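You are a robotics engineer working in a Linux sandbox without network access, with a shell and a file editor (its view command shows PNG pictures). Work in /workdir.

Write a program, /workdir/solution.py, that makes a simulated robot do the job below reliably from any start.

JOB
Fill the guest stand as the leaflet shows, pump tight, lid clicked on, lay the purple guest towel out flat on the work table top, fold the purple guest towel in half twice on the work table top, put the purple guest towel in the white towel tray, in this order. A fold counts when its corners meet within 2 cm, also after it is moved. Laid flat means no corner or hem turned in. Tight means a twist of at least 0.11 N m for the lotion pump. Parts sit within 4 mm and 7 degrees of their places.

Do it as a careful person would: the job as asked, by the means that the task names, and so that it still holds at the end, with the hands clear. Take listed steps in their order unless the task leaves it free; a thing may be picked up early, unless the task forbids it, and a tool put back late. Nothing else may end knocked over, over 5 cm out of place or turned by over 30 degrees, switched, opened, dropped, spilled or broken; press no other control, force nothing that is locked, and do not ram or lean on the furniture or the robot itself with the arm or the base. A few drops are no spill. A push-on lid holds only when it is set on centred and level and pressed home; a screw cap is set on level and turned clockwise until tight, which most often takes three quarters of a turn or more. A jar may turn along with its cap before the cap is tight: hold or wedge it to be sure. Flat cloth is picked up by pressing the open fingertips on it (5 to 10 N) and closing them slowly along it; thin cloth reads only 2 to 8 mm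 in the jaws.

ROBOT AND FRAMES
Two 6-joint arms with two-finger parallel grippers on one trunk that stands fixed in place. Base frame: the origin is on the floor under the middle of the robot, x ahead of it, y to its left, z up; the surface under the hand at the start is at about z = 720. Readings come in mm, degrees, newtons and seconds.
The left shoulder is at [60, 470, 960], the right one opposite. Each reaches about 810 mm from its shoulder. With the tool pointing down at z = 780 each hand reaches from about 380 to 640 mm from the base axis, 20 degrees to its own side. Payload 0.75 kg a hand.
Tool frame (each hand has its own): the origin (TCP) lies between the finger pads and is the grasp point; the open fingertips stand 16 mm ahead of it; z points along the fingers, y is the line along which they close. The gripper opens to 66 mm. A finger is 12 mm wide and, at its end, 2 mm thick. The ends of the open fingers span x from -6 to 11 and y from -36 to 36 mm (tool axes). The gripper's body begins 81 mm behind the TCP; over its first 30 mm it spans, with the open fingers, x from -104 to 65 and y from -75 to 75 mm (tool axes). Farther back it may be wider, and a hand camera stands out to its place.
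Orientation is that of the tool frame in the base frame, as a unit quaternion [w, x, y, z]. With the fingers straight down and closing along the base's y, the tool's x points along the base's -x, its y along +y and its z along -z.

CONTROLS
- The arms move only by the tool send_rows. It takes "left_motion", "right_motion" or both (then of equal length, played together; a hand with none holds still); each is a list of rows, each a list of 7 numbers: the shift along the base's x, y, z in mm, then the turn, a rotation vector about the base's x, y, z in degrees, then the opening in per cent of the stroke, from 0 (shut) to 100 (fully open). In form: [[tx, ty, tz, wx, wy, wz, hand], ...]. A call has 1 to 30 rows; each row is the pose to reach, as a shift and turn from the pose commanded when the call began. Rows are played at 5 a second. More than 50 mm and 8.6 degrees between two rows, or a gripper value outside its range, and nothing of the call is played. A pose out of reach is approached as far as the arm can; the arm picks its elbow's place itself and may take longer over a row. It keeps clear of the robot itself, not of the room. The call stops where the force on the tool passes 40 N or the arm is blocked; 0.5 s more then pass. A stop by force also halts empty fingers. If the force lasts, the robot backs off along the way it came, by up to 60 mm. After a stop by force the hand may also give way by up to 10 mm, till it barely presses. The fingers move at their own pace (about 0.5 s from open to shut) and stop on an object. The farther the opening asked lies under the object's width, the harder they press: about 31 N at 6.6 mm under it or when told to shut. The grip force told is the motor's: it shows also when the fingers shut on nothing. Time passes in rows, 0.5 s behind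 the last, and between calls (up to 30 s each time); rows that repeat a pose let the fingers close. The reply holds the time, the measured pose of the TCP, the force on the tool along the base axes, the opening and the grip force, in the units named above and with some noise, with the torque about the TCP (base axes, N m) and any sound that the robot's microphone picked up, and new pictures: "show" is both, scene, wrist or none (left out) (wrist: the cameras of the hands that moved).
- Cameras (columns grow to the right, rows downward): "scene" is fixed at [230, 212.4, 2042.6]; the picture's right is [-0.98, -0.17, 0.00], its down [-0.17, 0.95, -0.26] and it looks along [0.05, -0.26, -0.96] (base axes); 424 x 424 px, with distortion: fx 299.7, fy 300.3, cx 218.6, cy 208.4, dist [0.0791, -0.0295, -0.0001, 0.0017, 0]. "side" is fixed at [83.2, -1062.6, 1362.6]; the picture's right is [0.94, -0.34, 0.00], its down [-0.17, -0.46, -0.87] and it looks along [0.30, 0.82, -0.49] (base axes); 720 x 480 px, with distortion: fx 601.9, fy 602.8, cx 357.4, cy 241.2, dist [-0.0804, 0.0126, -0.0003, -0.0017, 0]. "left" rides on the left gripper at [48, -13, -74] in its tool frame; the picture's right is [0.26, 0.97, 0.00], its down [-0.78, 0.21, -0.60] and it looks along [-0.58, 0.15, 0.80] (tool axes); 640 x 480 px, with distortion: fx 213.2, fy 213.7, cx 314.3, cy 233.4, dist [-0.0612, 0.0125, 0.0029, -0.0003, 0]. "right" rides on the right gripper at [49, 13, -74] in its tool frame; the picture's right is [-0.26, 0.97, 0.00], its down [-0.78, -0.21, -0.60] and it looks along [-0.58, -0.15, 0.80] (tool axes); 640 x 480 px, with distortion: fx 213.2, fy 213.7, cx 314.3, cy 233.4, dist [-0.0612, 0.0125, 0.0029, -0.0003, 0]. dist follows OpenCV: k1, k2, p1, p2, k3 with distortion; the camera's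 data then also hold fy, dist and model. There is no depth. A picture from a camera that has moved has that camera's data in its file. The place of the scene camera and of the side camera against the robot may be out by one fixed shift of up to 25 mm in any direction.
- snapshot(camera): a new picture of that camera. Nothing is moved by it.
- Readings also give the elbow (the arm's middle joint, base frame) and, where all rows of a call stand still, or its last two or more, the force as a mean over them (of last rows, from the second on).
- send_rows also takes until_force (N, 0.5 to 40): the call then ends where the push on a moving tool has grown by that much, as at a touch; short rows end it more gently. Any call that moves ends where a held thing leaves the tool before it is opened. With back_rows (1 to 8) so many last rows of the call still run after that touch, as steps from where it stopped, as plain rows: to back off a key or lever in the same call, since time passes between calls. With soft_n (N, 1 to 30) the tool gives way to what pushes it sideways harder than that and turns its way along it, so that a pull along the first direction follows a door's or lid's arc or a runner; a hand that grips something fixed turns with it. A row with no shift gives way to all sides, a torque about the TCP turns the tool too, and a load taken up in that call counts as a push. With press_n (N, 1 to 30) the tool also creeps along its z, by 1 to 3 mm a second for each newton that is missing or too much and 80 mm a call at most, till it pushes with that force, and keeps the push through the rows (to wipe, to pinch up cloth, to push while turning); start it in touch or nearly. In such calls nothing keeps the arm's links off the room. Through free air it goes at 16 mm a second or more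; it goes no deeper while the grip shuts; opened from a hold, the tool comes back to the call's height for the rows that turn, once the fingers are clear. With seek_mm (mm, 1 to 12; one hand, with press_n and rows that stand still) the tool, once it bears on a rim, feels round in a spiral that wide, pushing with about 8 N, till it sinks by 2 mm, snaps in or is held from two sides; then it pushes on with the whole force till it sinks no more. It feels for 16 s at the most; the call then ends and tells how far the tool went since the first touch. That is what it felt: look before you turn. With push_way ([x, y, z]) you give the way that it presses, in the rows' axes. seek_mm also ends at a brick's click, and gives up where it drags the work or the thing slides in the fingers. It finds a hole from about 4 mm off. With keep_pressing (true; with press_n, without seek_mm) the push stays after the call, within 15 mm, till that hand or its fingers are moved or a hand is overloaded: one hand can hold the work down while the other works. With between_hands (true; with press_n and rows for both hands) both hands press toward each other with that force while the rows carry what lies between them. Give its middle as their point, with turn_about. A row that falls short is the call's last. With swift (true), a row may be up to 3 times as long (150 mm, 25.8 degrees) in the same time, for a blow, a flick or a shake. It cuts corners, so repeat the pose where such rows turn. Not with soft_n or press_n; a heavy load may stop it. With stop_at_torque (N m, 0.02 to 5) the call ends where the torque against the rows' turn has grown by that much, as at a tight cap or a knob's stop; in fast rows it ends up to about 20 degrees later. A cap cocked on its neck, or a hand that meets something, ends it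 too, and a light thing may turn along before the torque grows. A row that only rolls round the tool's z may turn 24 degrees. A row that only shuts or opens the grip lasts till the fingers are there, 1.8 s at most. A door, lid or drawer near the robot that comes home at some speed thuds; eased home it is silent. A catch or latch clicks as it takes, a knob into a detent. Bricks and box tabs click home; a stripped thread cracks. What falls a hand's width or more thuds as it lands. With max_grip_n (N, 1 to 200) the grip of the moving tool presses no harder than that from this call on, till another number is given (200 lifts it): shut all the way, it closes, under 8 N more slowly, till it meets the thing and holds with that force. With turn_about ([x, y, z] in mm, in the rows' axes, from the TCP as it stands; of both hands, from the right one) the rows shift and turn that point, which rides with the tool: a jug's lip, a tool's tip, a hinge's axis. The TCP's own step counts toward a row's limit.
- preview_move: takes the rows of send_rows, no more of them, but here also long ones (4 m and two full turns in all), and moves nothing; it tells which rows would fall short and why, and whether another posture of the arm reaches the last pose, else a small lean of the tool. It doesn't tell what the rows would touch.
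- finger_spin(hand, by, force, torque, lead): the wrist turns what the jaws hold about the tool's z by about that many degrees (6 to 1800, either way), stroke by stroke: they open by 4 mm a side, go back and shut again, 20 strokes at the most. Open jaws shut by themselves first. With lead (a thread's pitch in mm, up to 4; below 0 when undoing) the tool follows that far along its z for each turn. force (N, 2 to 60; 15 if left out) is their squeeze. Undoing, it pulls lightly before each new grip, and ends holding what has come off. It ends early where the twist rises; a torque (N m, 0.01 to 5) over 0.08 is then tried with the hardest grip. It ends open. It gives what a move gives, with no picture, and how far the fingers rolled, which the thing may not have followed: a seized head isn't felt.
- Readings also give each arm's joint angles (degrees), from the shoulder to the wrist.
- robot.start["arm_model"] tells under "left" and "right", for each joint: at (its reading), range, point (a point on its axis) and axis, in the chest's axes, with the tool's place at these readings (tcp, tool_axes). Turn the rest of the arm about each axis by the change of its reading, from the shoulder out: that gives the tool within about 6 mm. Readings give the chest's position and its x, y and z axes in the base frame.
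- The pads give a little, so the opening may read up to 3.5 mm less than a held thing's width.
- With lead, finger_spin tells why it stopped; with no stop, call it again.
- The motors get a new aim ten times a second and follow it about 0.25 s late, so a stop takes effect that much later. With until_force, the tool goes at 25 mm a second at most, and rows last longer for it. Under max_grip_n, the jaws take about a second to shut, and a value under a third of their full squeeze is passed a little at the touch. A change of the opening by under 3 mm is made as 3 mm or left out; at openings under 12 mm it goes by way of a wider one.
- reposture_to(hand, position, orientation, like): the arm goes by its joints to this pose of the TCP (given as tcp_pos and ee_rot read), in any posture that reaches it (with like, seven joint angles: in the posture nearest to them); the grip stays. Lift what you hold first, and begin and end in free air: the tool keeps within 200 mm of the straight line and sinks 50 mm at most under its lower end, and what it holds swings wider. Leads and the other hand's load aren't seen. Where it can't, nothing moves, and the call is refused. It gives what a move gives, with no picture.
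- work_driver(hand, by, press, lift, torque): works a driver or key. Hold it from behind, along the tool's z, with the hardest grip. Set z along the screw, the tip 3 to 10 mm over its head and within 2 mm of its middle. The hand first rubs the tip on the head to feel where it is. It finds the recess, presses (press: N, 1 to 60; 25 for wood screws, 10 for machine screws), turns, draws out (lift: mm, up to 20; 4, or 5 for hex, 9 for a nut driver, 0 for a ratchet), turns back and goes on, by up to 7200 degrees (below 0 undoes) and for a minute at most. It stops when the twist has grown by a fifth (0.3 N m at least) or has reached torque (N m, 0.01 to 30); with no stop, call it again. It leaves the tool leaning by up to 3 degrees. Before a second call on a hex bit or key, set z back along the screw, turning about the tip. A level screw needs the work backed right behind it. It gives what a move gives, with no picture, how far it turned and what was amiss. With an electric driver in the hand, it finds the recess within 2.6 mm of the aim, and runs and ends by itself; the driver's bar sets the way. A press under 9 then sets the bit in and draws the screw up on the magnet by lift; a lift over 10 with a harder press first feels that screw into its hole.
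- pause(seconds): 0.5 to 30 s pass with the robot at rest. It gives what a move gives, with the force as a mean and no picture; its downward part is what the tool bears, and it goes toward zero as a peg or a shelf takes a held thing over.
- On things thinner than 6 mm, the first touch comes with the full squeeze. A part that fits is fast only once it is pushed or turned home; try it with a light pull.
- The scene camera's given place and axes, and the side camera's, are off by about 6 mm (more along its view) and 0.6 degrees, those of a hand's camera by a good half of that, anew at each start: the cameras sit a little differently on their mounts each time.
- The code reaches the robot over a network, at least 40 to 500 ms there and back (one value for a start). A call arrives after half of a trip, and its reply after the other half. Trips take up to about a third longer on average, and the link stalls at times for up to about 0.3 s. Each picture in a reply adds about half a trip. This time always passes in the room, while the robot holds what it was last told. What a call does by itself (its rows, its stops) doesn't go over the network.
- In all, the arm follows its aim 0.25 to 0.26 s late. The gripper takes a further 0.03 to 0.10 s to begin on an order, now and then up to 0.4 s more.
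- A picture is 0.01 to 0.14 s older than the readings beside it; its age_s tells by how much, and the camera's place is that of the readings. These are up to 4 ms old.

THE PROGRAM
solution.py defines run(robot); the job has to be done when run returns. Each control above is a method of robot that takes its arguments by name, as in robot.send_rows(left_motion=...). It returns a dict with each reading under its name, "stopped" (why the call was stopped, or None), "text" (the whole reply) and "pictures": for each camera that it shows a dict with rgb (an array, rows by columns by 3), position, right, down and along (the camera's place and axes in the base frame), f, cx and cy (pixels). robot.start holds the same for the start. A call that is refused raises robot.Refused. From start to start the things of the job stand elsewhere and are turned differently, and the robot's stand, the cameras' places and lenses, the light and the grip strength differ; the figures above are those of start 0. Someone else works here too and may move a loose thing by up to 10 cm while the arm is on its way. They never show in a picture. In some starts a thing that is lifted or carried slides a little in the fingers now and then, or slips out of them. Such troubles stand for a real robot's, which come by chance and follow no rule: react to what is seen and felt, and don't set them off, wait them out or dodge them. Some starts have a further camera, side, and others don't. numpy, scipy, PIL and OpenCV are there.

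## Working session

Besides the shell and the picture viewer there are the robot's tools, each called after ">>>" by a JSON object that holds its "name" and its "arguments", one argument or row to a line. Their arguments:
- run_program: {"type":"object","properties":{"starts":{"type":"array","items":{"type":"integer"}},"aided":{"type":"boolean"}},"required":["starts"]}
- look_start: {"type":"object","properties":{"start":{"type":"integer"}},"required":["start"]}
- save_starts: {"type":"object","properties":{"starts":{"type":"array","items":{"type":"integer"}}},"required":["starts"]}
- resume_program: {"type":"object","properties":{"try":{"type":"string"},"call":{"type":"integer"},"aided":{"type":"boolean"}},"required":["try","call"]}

Start 0 reads:
time: 0.0
left_tcp_pos: [283.0, -46.9, 934.4]
left_ee_rot: [-0.004, 0.003, 1.0, 0.008]
left_force: [0.1, -0.6, 0.1]
left_wrist_torque: [0.04, 0.03, 0.03]
left_opening: 66.0
left_finger_force: 0.0
left_joint angles: [66.6, 49.9, 0.0, 35.1, 0.2, 96.1, 66.3]
left_elbow: [166.0, 224.0, 1108.0]
right_tcp_pos: [355.8, -372.5, 1046.0]
right_ee_rot: [-0.007, 0.0, 1.0, -0.001]
right_force: [-0.3, -1.3, -0.4]
right_wrist_torque: [0.0, 0.0, -0.01]
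right_opening: 66.0
right_finger_force: 0.0
right_joint angles: [18.1, -8.4, 0.0, 102.2, 0.2, 87.0, 18.1]
right_elbow: [74.0, -465.0, 1265.0]
chest position: [0.0, 0.1, 960.0]
chest axes: [[1.0, 0.0, 0.0], [0.0, 1.0, 0.0], [0.0, 0.0, 1.0]]
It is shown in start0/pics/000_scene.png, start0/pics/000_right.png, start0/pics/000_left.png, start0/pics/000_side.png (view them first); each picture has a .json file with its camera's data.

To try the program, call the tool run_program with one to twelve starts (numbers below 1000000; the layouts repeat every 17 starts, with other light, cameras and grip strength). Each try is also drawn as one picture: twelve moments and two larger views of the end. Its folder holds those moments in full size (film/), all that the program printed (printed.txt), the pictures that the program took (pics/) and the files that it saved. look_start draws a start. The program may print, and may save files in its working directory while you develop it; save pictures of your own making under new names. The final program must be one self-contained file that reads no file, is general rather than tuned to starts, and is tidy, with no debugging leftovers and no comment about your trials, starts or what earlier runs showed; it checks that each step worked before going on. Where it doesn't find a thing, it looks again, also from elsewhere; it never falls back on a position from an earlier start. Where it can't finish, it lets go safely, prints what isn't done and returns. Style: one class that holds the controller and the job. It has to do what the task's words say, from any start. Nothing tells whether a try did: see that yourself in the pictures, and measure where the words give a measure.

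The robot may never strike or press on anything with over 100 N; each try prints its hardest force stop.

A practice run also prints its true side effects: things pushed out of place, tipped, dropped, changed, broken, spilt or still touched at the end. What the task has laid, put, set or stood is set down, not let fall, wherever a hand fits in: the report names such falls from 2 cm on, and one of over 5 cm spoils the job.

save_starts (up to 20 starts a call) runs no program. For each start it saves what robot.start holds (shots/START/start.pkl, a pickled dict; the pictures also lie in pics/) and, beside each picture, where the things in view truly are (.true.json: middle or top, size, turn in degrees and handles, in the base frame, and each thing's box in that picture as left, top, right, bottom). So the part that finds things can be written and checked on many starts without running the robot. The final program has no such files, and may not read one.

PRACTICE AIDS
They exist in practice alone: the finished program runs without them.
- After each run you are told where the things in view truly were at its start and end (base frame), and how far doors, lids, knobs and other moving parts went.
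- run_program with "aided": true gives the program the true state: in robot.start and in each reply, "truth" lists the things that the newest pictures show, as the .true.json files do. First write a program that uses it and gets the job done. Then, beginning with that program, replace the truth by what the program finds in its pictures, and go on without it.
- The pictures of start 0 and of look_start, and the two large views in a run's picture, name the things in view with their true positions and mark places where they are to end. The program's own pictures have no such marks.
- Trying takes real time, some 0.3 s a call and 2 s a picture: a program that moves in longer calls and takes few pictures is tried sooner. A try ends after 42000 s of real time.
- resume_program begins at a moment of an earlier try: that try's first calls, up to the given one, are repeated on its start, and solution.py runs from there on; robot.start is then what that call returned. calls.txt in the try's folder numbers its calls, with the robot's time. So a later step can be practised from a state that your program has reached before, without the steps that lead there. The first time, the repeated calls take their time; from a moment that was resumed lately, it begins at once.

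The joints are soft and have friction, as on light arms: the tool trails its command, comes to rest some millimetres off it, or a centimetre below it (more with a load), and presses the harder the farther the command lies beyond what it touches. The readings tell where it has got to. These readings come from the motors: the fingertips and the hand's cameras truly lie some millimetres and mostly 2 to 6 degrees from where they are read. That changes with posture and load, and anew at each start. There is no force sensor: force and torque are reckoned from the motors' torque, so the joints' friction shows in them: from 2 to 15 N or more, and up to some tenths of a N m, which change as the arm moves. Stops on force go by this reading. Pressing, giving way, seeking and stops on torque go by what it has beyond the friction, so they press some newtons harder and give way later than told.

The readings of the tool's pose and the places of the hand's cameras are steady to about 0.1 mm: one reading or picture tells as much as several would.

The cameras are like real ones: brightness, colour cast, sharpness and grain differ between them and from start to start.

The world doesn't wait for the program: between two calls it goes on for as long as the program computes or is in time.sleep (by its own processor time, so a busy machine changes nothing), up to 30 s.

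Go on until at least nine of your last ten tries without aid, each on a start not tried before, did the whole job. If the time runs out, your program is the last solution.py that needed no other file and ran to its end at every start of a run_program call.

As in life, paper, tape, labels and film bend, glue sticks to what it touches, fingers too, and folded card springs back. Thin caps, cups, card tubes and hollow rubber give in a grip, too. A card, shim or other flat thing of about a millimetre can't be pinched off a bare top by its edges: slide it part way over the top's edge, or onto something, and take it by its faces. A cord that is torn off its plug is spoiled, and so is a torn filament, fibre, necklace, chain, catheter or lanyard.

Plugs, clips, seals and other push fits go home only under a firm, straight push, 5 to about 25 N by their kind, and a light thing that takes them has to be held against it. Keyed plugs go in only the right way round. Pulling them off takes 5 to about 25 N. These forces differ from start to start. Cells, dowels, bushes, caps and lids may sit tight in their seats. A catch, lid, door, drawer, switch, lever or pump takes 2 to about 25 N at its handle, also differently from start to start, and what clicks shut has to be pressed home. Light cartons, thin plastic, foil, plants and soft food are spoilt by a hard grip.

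```bash
cd /workdir; ls -laR . | head -50; nproc; python3 -c "import numpy, scipy, cv2, PIL; print(numpy.__version__, scipy.__version__, cv2.__version__)"; for f in start0/pics/*.json; do echo $f; cat $f; echo; done
```

```text
.:
total 16
drwxr-xr-x  4 agent agent 4096 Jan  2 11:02 .
drwxr-xr-x 22 root  root  4096 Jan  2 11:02 ..
drwxr-xr-x  2 agent agent 4096 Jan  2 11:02 pics
drwxr-xr-x  3 agent agent 4096 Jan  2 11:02 start0

./pics:
total 8
drwxr-xr-x 2 agent agent 4096 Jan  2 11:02 .
drwxr-xr-x 4 agent agent 4096 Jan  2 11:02 ..

./start0:
total 12
drwxr-xr-x 3 agent agent 4096 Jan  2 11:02 .
drwxr-xr-x 4 agent agent 4096 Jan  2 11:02 ..
drwxr-xr-x 2 agent agent 4096 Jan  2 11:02 pics

./start0/pics:
total 1728
drwxr-xr-x 2 agent agent   4096 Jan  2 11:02 .
drwxr-xr-x 3 agent agent   4096 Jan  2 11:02 ..
-rw-r--r-- 1 agent agent    274 Jan  1  1970 000_left.json
-rw-r--r-- 1 agent agent 489308 Jan  1  1970 000_left.png
-rw-r--r-- 1 agent agent    277 Jan  1  1970 000_right.json
-rw-r--r-- 1 agent agent 476313 Jan  1  1970 000_right.png
-rw-r--r-- 1 agent agent    275 Jan  1  1970 000_scene.json
-rw-r--r-- 1 agent agent 260209 Jan  1  1970 000_scene.png
-rw-r--r-- 1 agent agent    277 Jan  1  1970 000_side.json
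-rw-r--r-- 1 agent agent 511603 Jan  1  1970 000_side.png
2
2.3.5 1.16.1 4.12.0
start0/pics/000_left.json
{"position": [235.8, -60.5, 1008.8], "right": [-0.2518, 0.9676, 0.0175], "down": [0.7812, 0.1925, 0.5939], "along": [0.5712, 0.1631, -0.8044], "f": 213.2, "cx": 314.3, "cy": 233.4, "fy": 213.7, "dist": [-0.0612, 0.0125, 0.0029, -0.0003, 0], "model": "radial", "age_s": 0.03}
start0/pics/000_right.json
{"position": [308.1, -358.9, 1122.1], "right": [0.2554, 0.9668, -0.0045], "down": [0.783, -0.2041, 0.5875], "along": [0.5671, -0.1536, -0.8092], "f": 213.2, "cx": 314.3, "cy": 233.4, "fy": 213.7, "dist": [-0.0612, 0.0125, 0.0029, -0.0003, 0], "model": "radial", "age_s": 0.042}
start0/pics/000_scene.json
{"position": [230.0, 212.4, 2042.6], "right": [-0.9846, -0.175, 0.0], "down": [-0.1688, 0.9496, -0.2643], "along": [0.0463, -0.2602, -0.9644], "f": 299.7, "cx": 218.6, "cy": 208.4, "fy": 300.3, "dist": [0.0791, -0.0295, -0.0001, 0.0017, 0], "model": "radial", "age_s": 0.097}
start0/pics/000_side.json
{"position": [83.2, -1062.6, 1362.6], "right": [0.9389, -0.3441, 0.0], "down": [-0.1694, -0.4622, -0.8704], "along": [0.2995, 0.8173, -0.4923], "f": 601.9, "cx": 357.4, "cy": 241.2, "fy": 602.8, "dist": [-0.0804, 0.0126, -0.0003, -0.0017, 0], "model": "radial", "age_s": 0.088}
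```

View /workdir/start0/pics/000_scene.png

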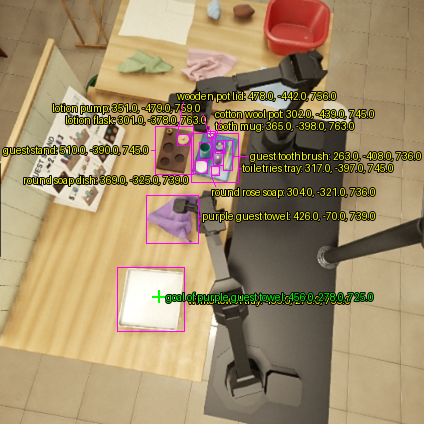

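View /workdir/start0/pics/000_side.png

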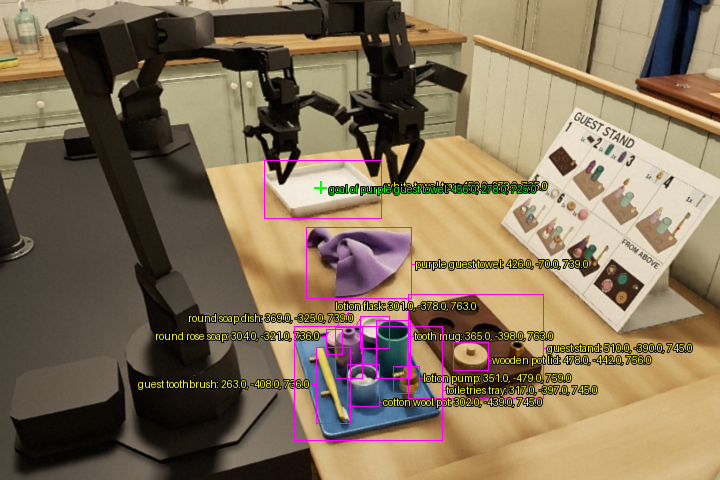

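View /workdir/start0/pics/000_left.png

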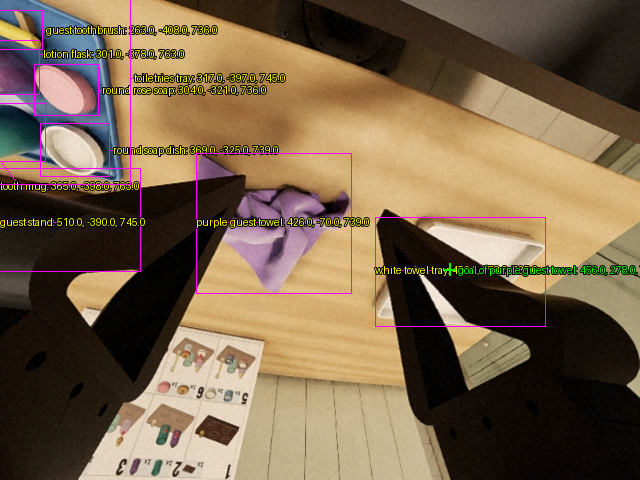

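View /workdir/start0/pics/000_right.png

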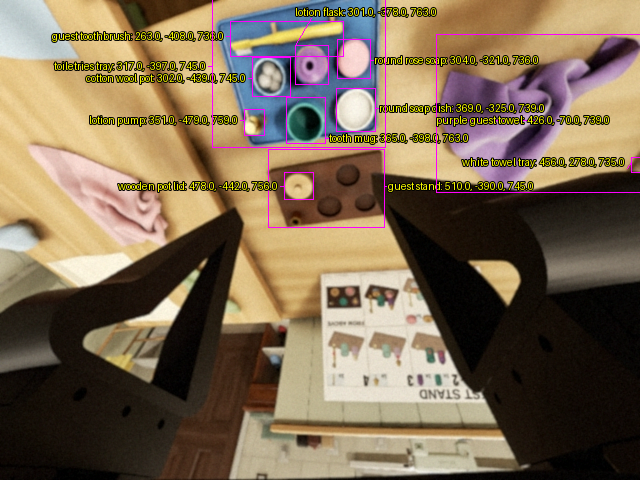

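>>> {"name": "save_starts", "arguments": {
  "starts": [0,1,2,3,4,5,6,7,8,9,10,11,12,13,14,15,16]
}}

```text
shots/0: start.pkl, pics/000_scene.true.json, pics/000_right.true.json, pics/000_left.true.json, pics/000_side.true.json
shots/1: start.pkl, pics/000_scene.true.json, pics/000_right.true.json, pics/000_left.true.json, pics/000_side.true.json
shots/2: start.pkl, pics/000_scene.true.json, pics/000_right.true.json, pics/000_left.true.json, pics/000_side.true.json
shots/3: start.pkl, pics/000_scene.true.json, pics/000_right.true.json, pics/000_left.true.json, pics/000_side.true.json
shots/4: start.pkl, pics/000_scene.true.json, pics/000_right.true.json, pics/000_left.true.json, pics/000_side.true.json
shots/5: start.pkl, pics/000_scene.true.json, pics/000_right.true.json, pics/000_left.true.json, pics/000_side.true.json
shots/6: start.pkl, pics/000_scene.true.json, pics/000_right.true.json, pics/000_left.true.json, pics/000_side.true.json
shots/7: start.pkl, pics/000_scene.true.json, pics/000_right.true.json, pics/000_left.true.json, pics/000_side.true.json
shots/8: start.pkl, pics/000_scene.true.json, pics/000_right.true.json, pics/000_left.true.json, pics/000_side.true.json
shots/9: start.pkl, pics/000_scene.true.json, pics/000_right.true.json, pics/000_left.true.json, pics/000_side.true.json
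shots/10: start.pkl, pics/000_scene.true.json, pics/000_right.true.json, pics/000_left.true.json, pics/000_side.true.json
shots/11: start.pkl, pics/000_scene.true.json, pics/000_right.true.json, pics/000_left.true.json, pics/000_side.true.json
shots/12: start.pkl, pics/000_scene.true.json, pics/000_right.true.json, pics/000_left.true.json, pics/000_side.true.json
shots/13: start.pkl, pics/000_scene.true.json, pics/000_right.true.json, pics/000_left.true.json, pics/000_side.true.json
shots/14: start.pkl, pics/000_scene.true.json, pics/000_right.true.json, pics/000_left.true.json, pics/000_side.true.json
shots/15: start.pkl, pics/000_scene.true.json, pics/000_right.true.json, pics/000_left.true.json, pics/000_side.true.json
shots/16: start.pkl, pics/000_scene.true.json, pics/000_right.true.json, pics/000_left.true.json, pics/000_side.true.json
```

```bash
cd /workdir; ls shots/0 shots/0/pics; for f in shots/0/pics/*.true.json; do echo $f; cat $f; echo; done; python3 -c "
import pickle
s=pickle.load(open('shots/0/start.pkl','rb'))
for k,v in s.items():
    if k=='pictures':
        for c,p in v.items(): print(c,{a:(b if a!='rgb' else b.shape) for a,b in p.items()})
    else: print(k,v)
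"
```

```text
shots/0:
pics
start.pkl

shots/0/pics:
000_left.json
000_left.png
000_left.true.json
000_right.json
000_right.png
000_right.true.json
000_scene.json
000_scene.png
000_scene.true.json
000_side.json
000_side.png
000_side.true.json
shots/0/pics/000_left.true.json
{"time_s": 0.0, "things": [{"name": "guest stand", "centre": [510.0, -390.0, 745.0], "size": [210.0, 132.0, 50.0], "yaw": -90.0, "tilt": 0, "foot_top_z": [720.0, 770.0], "box": [-15, 168, 140, 271]}, {"name": "round soap dish", "centre": [369.0, -325.0, 739.0], "size": [58.0, 58.0, 28.0], "yaw": -94.0, "tilt": 0, "foot_top_z": [725.0, 753.0], "box": [40, 123, 109, 176]}, {"name": "round rose soap", "centre": [304.0, -321.0, 736.0], "size": [43.0, 43.0, 22.0], "yaw": -94.0, "tilt": 0, "foot_top_z": [725.0, 747.0], "box": [34, 64, 98, 115]}, {"name": "tooth mug", "centre": [365.0, -398.0, 763.0], "size": [52.0, 51.0, 75.0], "yaw": -94.0, "tilt": 0, "foot_top_z": [725.0, 800.0], "box": [-15, 103, 45, 161]}, {"name": "guest toothbrush", "centre": [263.0, -408.0, 736.0], "size": [20.0, 12.0, 155.0], "yaw": -4.0, "tilt": 90, "foot_top_z": [723.0, 748.0], "box": [-22, 10, 42, 49]}, {"name": "lotion flask", "centre": [301.0, -378.0, 763.0], "size": [42.0, 42.0, 76.0], "yaw": -94.0, "tilt": 0, "foot_top_z": [725.0, 801.0], "box": [-19, 40, 39, 94]}, {"name": "cotton wool pot", "centre": [302.0, -439.0, 745.0], "size": [46.0, 46.0, 40.0], "yaw": -94.0, "tilt": 0, "foot_top_z": [725.0, 765.0]}, {"name": "lotion pump", "centre": [351.0, -479.0, 759.0], "size": [27.0, 38.0, 65.0], "yaw": -94.0, "tilt": 0, "foot_top_z": [727.0, 792.0]}, {"name": "wooden pot lid", "centre": [478.0, -442.0, 756.0], "size": [52.0, 52.0, 24.0], "yaw": -90.0, "tilt": 0, "foot_top_z": [744.0, 768.0]}, {"name": "purple guest towel", "centre":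 [426.0, -70.0, 739.0], "corners": [[344.0, -180.0, 723.0], [456.0, -166.0, 735.0], [557.0, -37.0, 746.0], [350.0, 28.0, 737.0]], "top_z": 778.0, "own_corners": [[344.0, 19.0, 724.0], [419.0, -93.0, 723.0], [344.0, -180.0, 723.0], [556.0, -42.0, 723.0]], "lies_open": 0.3, "box": [196, 153, 351, 293]}, {"name": "work table top", "top": [600.0, -38.0, 720.0], "size": [1156.0, 790.0], "yaw": -90.0}, {"name": "guest towel tray", "top": [456.0, 278.0, 725.0], "size": [217.0, 227.0], "yaw": -85.0}, {"name": "toiletries tray", "centre": [317.0, -397.0, 745.0], "size": [225.0, 175.0, 50.0], "yaw": -94.0, "tilt": 0, "foot_top_z": [720.0, 770.0], "box": [-27, -20, 130, 184]}, {"name": "white towel tray", "centre": [456.0, 278.0, 735.0], "size": [225.0, 235.0, 30.0], "yaw": -85.0, "tilt": 0, "foot_top_z": [720.0, 750.0], "box": [375, 217, 545, 326]}]}
shots/0/pics/000_right.true.json
{"time_s": 0.0, "things": [{"name": "guest stand", "centre": [510.0, -390.0, 745.0], "size": [210.0, 132.0, 50.0], "yaw": -90.0, "tilt": 0, "foot_top_z": [720.0, 770.0], "box": [268, 149, 384, 227]}, {"name": "round soap dish", "centre": [369.0, -325.0, 739.0], "size": [58.0, 58.0, 28.0], "yaw": -94.0, "tilt": 0, "foot_top_z": [725.0, 753.0], "box": [336, 88, 375, 131]}, {"name": "round rose soap", "centre": [304.0, -321.0, 736.0], "size": [43.0, 43.0, 22.0], "yaw": -94.0, "tilt": 0, "foot_top_z": [725.0, 747.0], "box": [337, 39, 370, 78]}, {"name": "tooth mug", "centre": [365.0, -398.0, 763.0], "size": [52.0, 51.0, 75.0], "yaw": -94.0, "tilt": 0, "foot_top_z": [725.0, 800.0], "box": [286, 97, 325, 143]}, {"name": "guest toothbrush", "centre": [263.0, -408.0, 736.0], "size": [20.0, 12.0, 155.0], "yaw": -4.0, "tilt": 90, "foot_top_z": [723.0, 748.0], "box": [230, 21, 343, 56]}, {"name": "lotion flask",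 "centre": [301.0, -378.0, 763.0], "size": [42.0, 42.0, 76.0], "yaw": -94.0, "tilt": 0, "foot_top_z": [725.0, 801.0], "box": [295, 45, 328, 84]}, {"name": "cotton wool pot", "centre": [302.0, -439.0, 745.0], "size": [46.0, 46.0, 40.0], "yaw": -94.0, "tilt": 0, "foot_top_z": [725.0, 765.0], "box": [252, 57, 290, 96]}, {"name": "lotion pump", "centre": [351.0, -479.0, 759.0], "size": [27.0, 38.0, 65.0], "yaw": -94.0, "tilt": 0, "foot_top_z": [727.0, 792.0], "box": [244, 109, 264, 135]}, {"name": "wooden pot lid", "centre": [478.0, -442.0, 756.0], "size": [52.0, 52.0, 24.0], "yaw": -90.0, "tilt": 0, "foot_top_z": [744.0, 768.0], "box": [284, 172, 313, 199]}, {"name": "purple guest towel", "centre": [426.0, -70.0, 739.0], "corners": [[344.0, -180.0, 723.0], [456.0, -166.0, 735.0], [557.0, -37.0, 746.0], [350.0, 28.0, 737.0]], "top_z": 778.0, "own_corners": [[344.0, 19.0, 724.0], [419.0, -93.0, 723.0], [344.0, -180.0, 723.0], [556.0, -42.0, 723.0]], "lies_open": 0.3, "box": [436, 34, 643, 192]}, {"name": "work table top", "top": [600.0, -38.0, 720.0], "size": [1156.0, 790.0], "yaw": -90.0}, {"name": "guest towel tray", "top": [456.0, 278.0, 725.0], "size": [217.0, 227.0], "yaw": -85.0}, {"name": "toiletries tray", "centre": [317.0, -397.0, 745.0], "size": [225.0, 175.0, 50.0], "yaw": -94.0, "tilt": 0, "foot_top_z": [720.0, 770.0], "box": [212, -11, 385, 147]}, {"name": "white towel tray", "centre": [456.0, 278.0, 735.0], "size": [225.0, 235.0, 30.0], "yaw": -85.0, "tilt": 0, "foot_top_z": [720.0, 750.0], "box": [631, 157, 641, 172]}]}
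shots/0/pics/000_scene.true.json
{"time_s": 0.0, "things": [{"name": "guest stand", "centre": [510.0, -390.0, 745.0], "size": [210.0, 132.0, 50.0], "yaw": -90.0, "tilt": 0, "foot_top_z": [720.0, 770.0], "box": [155, 126, 193, 174]}, {"name": "round soap dish", "centre": [369.0, -325.0, 739.0], "size": [58.0, 58.0, 28.0], "yaw": -94.0, "tilt": 0, "foot_top_z": [725.0, 753.0], "box": [195, 160, 207, 173]}, {"name": "round rose soap", "centre": [304.0, -321.0, 736.0], "size": [43.0, 43.0, 22.0], "yaw": -94.0, "tilt": 0, "foot_top_z": [725.0, 747.0], "box": [211, 166, 219, 175]}, {"name": "tooth mug", "centre": [365.0, -398.0, 763.0], "size": [52.0, 51.0, 75.0], "yaw": -94.0, "tilt": 0, "foot_top_z": [725.0, 800.0], "box": [199, 142, 211, 159]}, {"name": "guest toothbrush", "centre": [263.0, -408.0, 736.0], "size": [20.0, 12.0, 155.0], "yaw": -4.0, "tilt": 90, "foot_top_z": [723.0, 748.0], "box": [223, 140, 232, 170]}, {"name": "lotion flask", "centre": [301.0, -378.0, 763.0], "size": [42.0, 42.0, 76.0], "yaw": -94.0, "tilt": 0, "foot_top_z": [725.0, 801.0], "box": [213, 151, 223, 165]}, {"name": "cotton wool pot", "centre": [302.0, -439.0, 745.0], "size": [46.0, 46.0, 40.0], "yaw": -94.0, "tilt": 0, "foot_top_z": [725.0, 765.0], "box": [215, 140, 225, 153]}, {"name": "lotion pump", "centre": [351.0, -479.0, 759.0], "size": [27.0, 38.0, 65.0], "yaw": -94.0, "tilt": 0, "foot_top_z": [727.0, 792.0], "box": [207, 131, 215, 138]}, {"name": "wooden pot lid", "centre": [478.0, -442.0, 756.0], "size": [52.0, 52.0, 24.0], "yaw": -90.0, "tilt": 0, "foot_top_z": [744.0, 768.0], "box": [177, 134, 189, 145]}, {"name": "purple guest towel", "centre": [426.0, -70.0, 739.0], "corners": [[344.0, -180.0, 723.0], [456.0, -166.0, 735.0], [557.0, -37.0, 746.0], [350.0, 28.0, 737.0]], "top_z": 778.0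, "own_corners": [[344.0, 19.0, 724.0], [419.0, -93.0, 723.0], [344.0, -180.0, 723.0], [556.0, -42.0, 723.0]], "lies_open": 0.3, "box": [146, 195, 198, 243]}, {"name": "work table top", "top": [600.0, -38.0, 720.0], "size": [1156.0, 790.0], "yaw": -90.0}, {"name": "guest towel tray", "top": [456.0, 278.0, 725.0], "size": [217.0, 227.0], "yaw": -85.0}, {"name": "toiletries tray", "centre": [317.0, -397.0, 745.0], "size": [225.0, 175.0, 50.0], "yaw": -94.0, "tilt": 0, "foot_top_z": [720.0, 770.0], "box": [191, 133, 238, 182]}, {"name": "white towel tray", "centre": [456.0, 278.0, 735.0], "size": [225.0, 235.0, 30.0], "yaw": -85.0, "tilt": 0, "foot_top_z": [720.0, 750.0], "box": [117, 267, 184, 331]}]}
shots/0/pics/000_side.true.json
{"time_s": 0.0, "things": [{"name": "guest stand", "centre": [510.0, -390.0, 745.0], "size": [210.0, 132.0, 50.0], "yaw": -90.0, "tilt": 0, "foot_top_z": [720.0, 770.0], "box": [408, 294, 543, 398]}, {"name": "round soap dish", "centre": [369.0, -325.0, 739.0], "size": [58.0, 58.0, 28.0], "yaw": -94.0, "tilt": 0, "foot_top_z": [725.0, 753.0], "box": [360, 316, 389, 348]}, {"name": "round rose soap", "centre": [304.0, -321.0, 736.0], "size": [43.0, 43.0, 22.0], "yaw": -94.0, "tilt": 0, "foot_top_z": [725.0, 747.0], "box": [326, 329, 342, 354]}, {"name": "tooth mug", "centre": [365.0, -398.0, 763.0], "size": [52.0, 51.0, 75.0], "yaw": -94.0, "tilt": 0, "foot_top_z": [725.0, 800.0], "box": [376, 320, 410, 378]}, {"name": "guest toothbrush", "centre": [263.0, -408.0, 736.0], "size": [20.0, 12.0, 155.0], "yaw": -4.0, "tilt": 90, "foot_top_z": [723.0, 748.0], "box": [316, 347, 350, 423]}, {"name": "lotion flask", "centre": [301.0, -378.0, 763.0], "size": [42.0, 42.0, 76.0], "yaw": -94.0, "tilt": 0, "foot_top_z": [725.0, 801.0], "box": [335, 327, 362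, 378]}, {"name": "cotton wool pot", "centre": [302.0, -439.0, 745.0], "size": [46.0, 46.0, 40.0], "yaw": -94.0, "tilt": 0, "foot_top_z": [725.0, 765.0], "box": [347, 364, 379, 406]}, {"name": "lotion pump", "centre": [351.0, -479.0, 759.0], "size": [27.0, 38.0, 65.0], "yaw": -94.0, "tilt": 0, "foot_top_z": [727.0, 792.0], "box": [393, 366, 419, 393]}, {"name": "wooden pot lid", "centre": [478.0, -442.0, 756.0], "size": [52.0, 52.0, 24.0], "yaw": -90.0, "tilt": 0, "foot_top_z": [744.0, 768.0], "box": [453, 342, 488, 370]}, {"name": "purple guest towel", "centre": [426.0, -70.0, 739.0], "corners": [[344.0, -180.0, 723.0], [456.0, -166.0, 735.0], [557.0, -37.0, 746.0], [350.0, 28.0, 737.0]], "top_z": 778.0, "own_corners": [[344.0, 19.0, 724.0], [419.0, -93.0, 723.0], [344.0, -180.0, 723.0], [556.0, -42.0, 723.0]], "lies_open": 0.3, "box": [306, 227, 411, 298]}, {"name": "work table top", "top": [600.0, -38.0, 720.0], "size": [1156.0, 790.0], "yaw": -90.0}, {"name": "guest towel tray", "top": [456.0, 278.0, 725.0], "size": [217.0, 227.0], "yaw": -85.0}, {"name": "toiletries tray", "centre": [317.0, -397.0, 745.0], "size": [225.0, 175.0, 50.0], "yaw": -94.0, "tilt": 0, "foot_top_z": [720.0, 770.0], "box": [294, 326, 442, 440]}, {"name": "white towel tray", "centre": [456.0, 278.0, 735.0], "size": [225.0, 235.0, 30.0], "yaw": -85.0, "tilt": 0, "foot_top_z": [720.0, 750.0], "box": [264, 160, 381, 218]}]}
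stopped None
text time: 0.0
left_tcp_pos: [283.0, -46.9, 934.4]
left_ee_rot: [-0.004, 0.003, 1.0, 0.008]
left_force: [0.1, -0.6, 0.1]
left_wrist_torque: [0.04, 0.03, 0.03]
left_opening: 66.0
left_finger_force: 0.0
left_joint angles: [66.6, 49.9, 0.0, 35.1, 0.2, 96.1, 66.3]
left_elbow: [166.0, 224.0, 1108.0]
right_tcp_pos: [355.8, -372.5, 1046.0]
right_ee_rot: [-0.007, 0.0, 1.0, -0.001]
right_force: [-0.3, -1.3, -0.4]
right_wrist_torque: [0.0, 0.0, -0.01]
right_opening: 66.0
right_finger_force: 0.0
right_joint angles: [18.1, -8.4, 0.0, 102.2, 0.2, 87.0, 18.1]
right_elbow: [74.0, -465.0, 1265.0]
chest position: [0.0, 0.1, 960.0]
chest axes: [[1.0, 0.0, 0.0], [0.0, 1.0, 0.0], [0.0, 0.0, 1.0]]
time 0.0
left_tcp_pos [283.0, -46.9, 934.4]
left_ee_rot [-0.004, 0.003, 1.0, 0.008]
left_force [0.1, -0.6, 0.1]
left_wrist_torque [0.04, 0.03, 0.03]
left_opening 66.0
left_finger_force 0.0
left_joint angles [66.6, 49.9, 0.0, 35.1, 0.2, 96.1, 66.3]
left_elbow [166.0, 224.0, 1108.0]
right_tcp_pos [355.8, -372.5, 1046.0]
right_ee_rot [-0.007, 0.0, 1.0, -0.001]
right_force [-0.3, -1.3, -0.4]
right_wrist_torque [0.0, 0.0, -0.01]
right_opening 66.0
right_finger_force 0.0
right_joint angles [18.1, -8.4, 0.0, 102.2, 0.2, 87.0, 18.1]
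right_elbow [74.0, -465.0, 1265.0]
chest position [0.0, 0.1, 960.0]
chest axes [[1.0, 0.0, 0.0], [0.0, 1.0, 0.0], [0.0, 0.0, 1.0]]
scene {'position': array([ 230. ,  212.4, 2042.6]), 'right': array([-0.9846, -0.175 ,  0.    ]), 'down': array([-0.1688,  0.9496, -0.2643]), 'along': array([ 0.0463, -0.2602, -0.9644]), 'f': 299.7, 'cx': 218.6, 'cy': 208.4, 'fy': 300.3, 'dist': array([ 0.0791, -0.0295, -0.0001,  0.0017,  0.    ]), 'model': 'radial', 'age_s': 0.097, 'rgb': (424, 424, 3)}
right {'position': array([ 308.1, -358.9, 1122.1]), 'right': array([ 0.2554,  0.9668, -0.0045]), 'down': array([ 0.783 , -0.2041,  0.5875]), 'along': array([ 0.5671, -0.1536, -0.8092]), 'f': 213.2, 'cx': 314.3, 'cy': 233.4, 'fy': 213.7, 'dist': array([-0.0612,  0.0125,  0.0029, -0.0003,  0.    ]), 'model': 'radial', 'age_s': 0.042, 'rgb': (480, 640, 3)}
left {'position': array([ 235.8,  -60.5, 1008.8]), 'right': array([-0.2518,  0.9676,  0.0175]), 'down': array([0.7812, 0.1925, 0.5939]), 'along': array([ 0.5712,  0.1631, -0.8044]), 'f': 213.2, 'cx': 314.3, 'cy': 233.4, 'fy': 213.7, 'dist': array([-0.0612,  0.0125,  0.0029, -0.0003,  0.    ]), 'model': 'radial', 'age_s': 0.03, 'rgb': (480, 640, 3)}
side {'position': array([   83.2, -1062.6,  1362.6]), 'right': array([ 0.9389, -0.3441,  0.    ]), 'down': array([-0.1694, -0.4622, -0.8704]), 'along': array([ 0.2995,  0.8173, -0.4923]), 'f': 601.9, 'cx': 357.4, 'cy': 241.2, 'fy': 602.8, 'dist': array([-0.0804,  0.0126, -0.0003, -0.0017,  0.    ]), 'model': 'radial', 'age_s': 0.088, 'rgb': (480, 720, 3)}
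arm_model {'left': {'at': [66.62, 49.85, 0.01, 35.14, 0.16, 96.09, 66.29], 'range': [[-175.0, 175.0], [-104.0, 70.0], [0.0, 0.0], [2.0, 178.0], [-175.0, 175.0], [-105.0, 126.0], [-175.0, 175.0]], 'point': [[60.0, 470.0, -48.0], [60.0, 470.0, 0.0], [60.0, 470.0, 0.0], [166.2, 224.3, 147.9], [245.3, 41.4, 165.4], [284.9, -50.0, 174.1], [283.8, -48.3, 69.4]], 'axis': [[0.0, 0.0, -1.0], [0.9179, 0.3969, 0.0], [0.0, 0.0, 0.0], [0.9179, 0.3969, 0.0], [-0.3954, 0.9144, -0.0872], [0.918, 0.3966, -0.0028], [0.0101, -0.0163, 0.9998]], 'slides': [False, False, False, False, False, False, False], 'tcp': [282.9, -46.8, -25.6], 'tool_axes': [[-0.9999, 0.005, 0.0093], [0.0052, 0.9999, 0.0163], [-0.0093, 0.0163, -0.9998]]}, 'right': {'at': [18.14, -8.44, 0.0, 102.21, 0.18, 87.04, 18.11], 'range': [[-175.0, 175.0], [-104.0, 70.0], [0.0, 0.0], [2.0, 178.0], [-175.0, 175.0], [-105.0, 126.0], [-175.0, 175.0]], 'point': [[60.0, -470.0, -48.1], [60.0, -470.0, 0.0], [60.0, -470.0, 0.0], [74.1, -465.4, 305.5], [263.8, -403.3, 292.4], [358.6, -372.2, 285.8], [357.1, -372.3, 181.1]], 'axis': [[0.0, 0.0, 1.0], [-0.3113, 0.9503, 0.0], [0.0, 0.0, 0.0], [-0.3113, 0.9503, 0.0], [0.9483, 0.3106, -0.0656], [-0.3111, 0.9504, 0.0031], [-0.0143, -0.0014, -0.9999]], 'slides': [False, False, False, False, False, False, False], 'tcp': [355.8, -372.5, 86.1], 'tool_axes': [[-0.9999, 0.0005, 0.0135], [0.0005, 1.0, -0.0014], [-0.0135, -0.0014, -0.9999]]}}
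```

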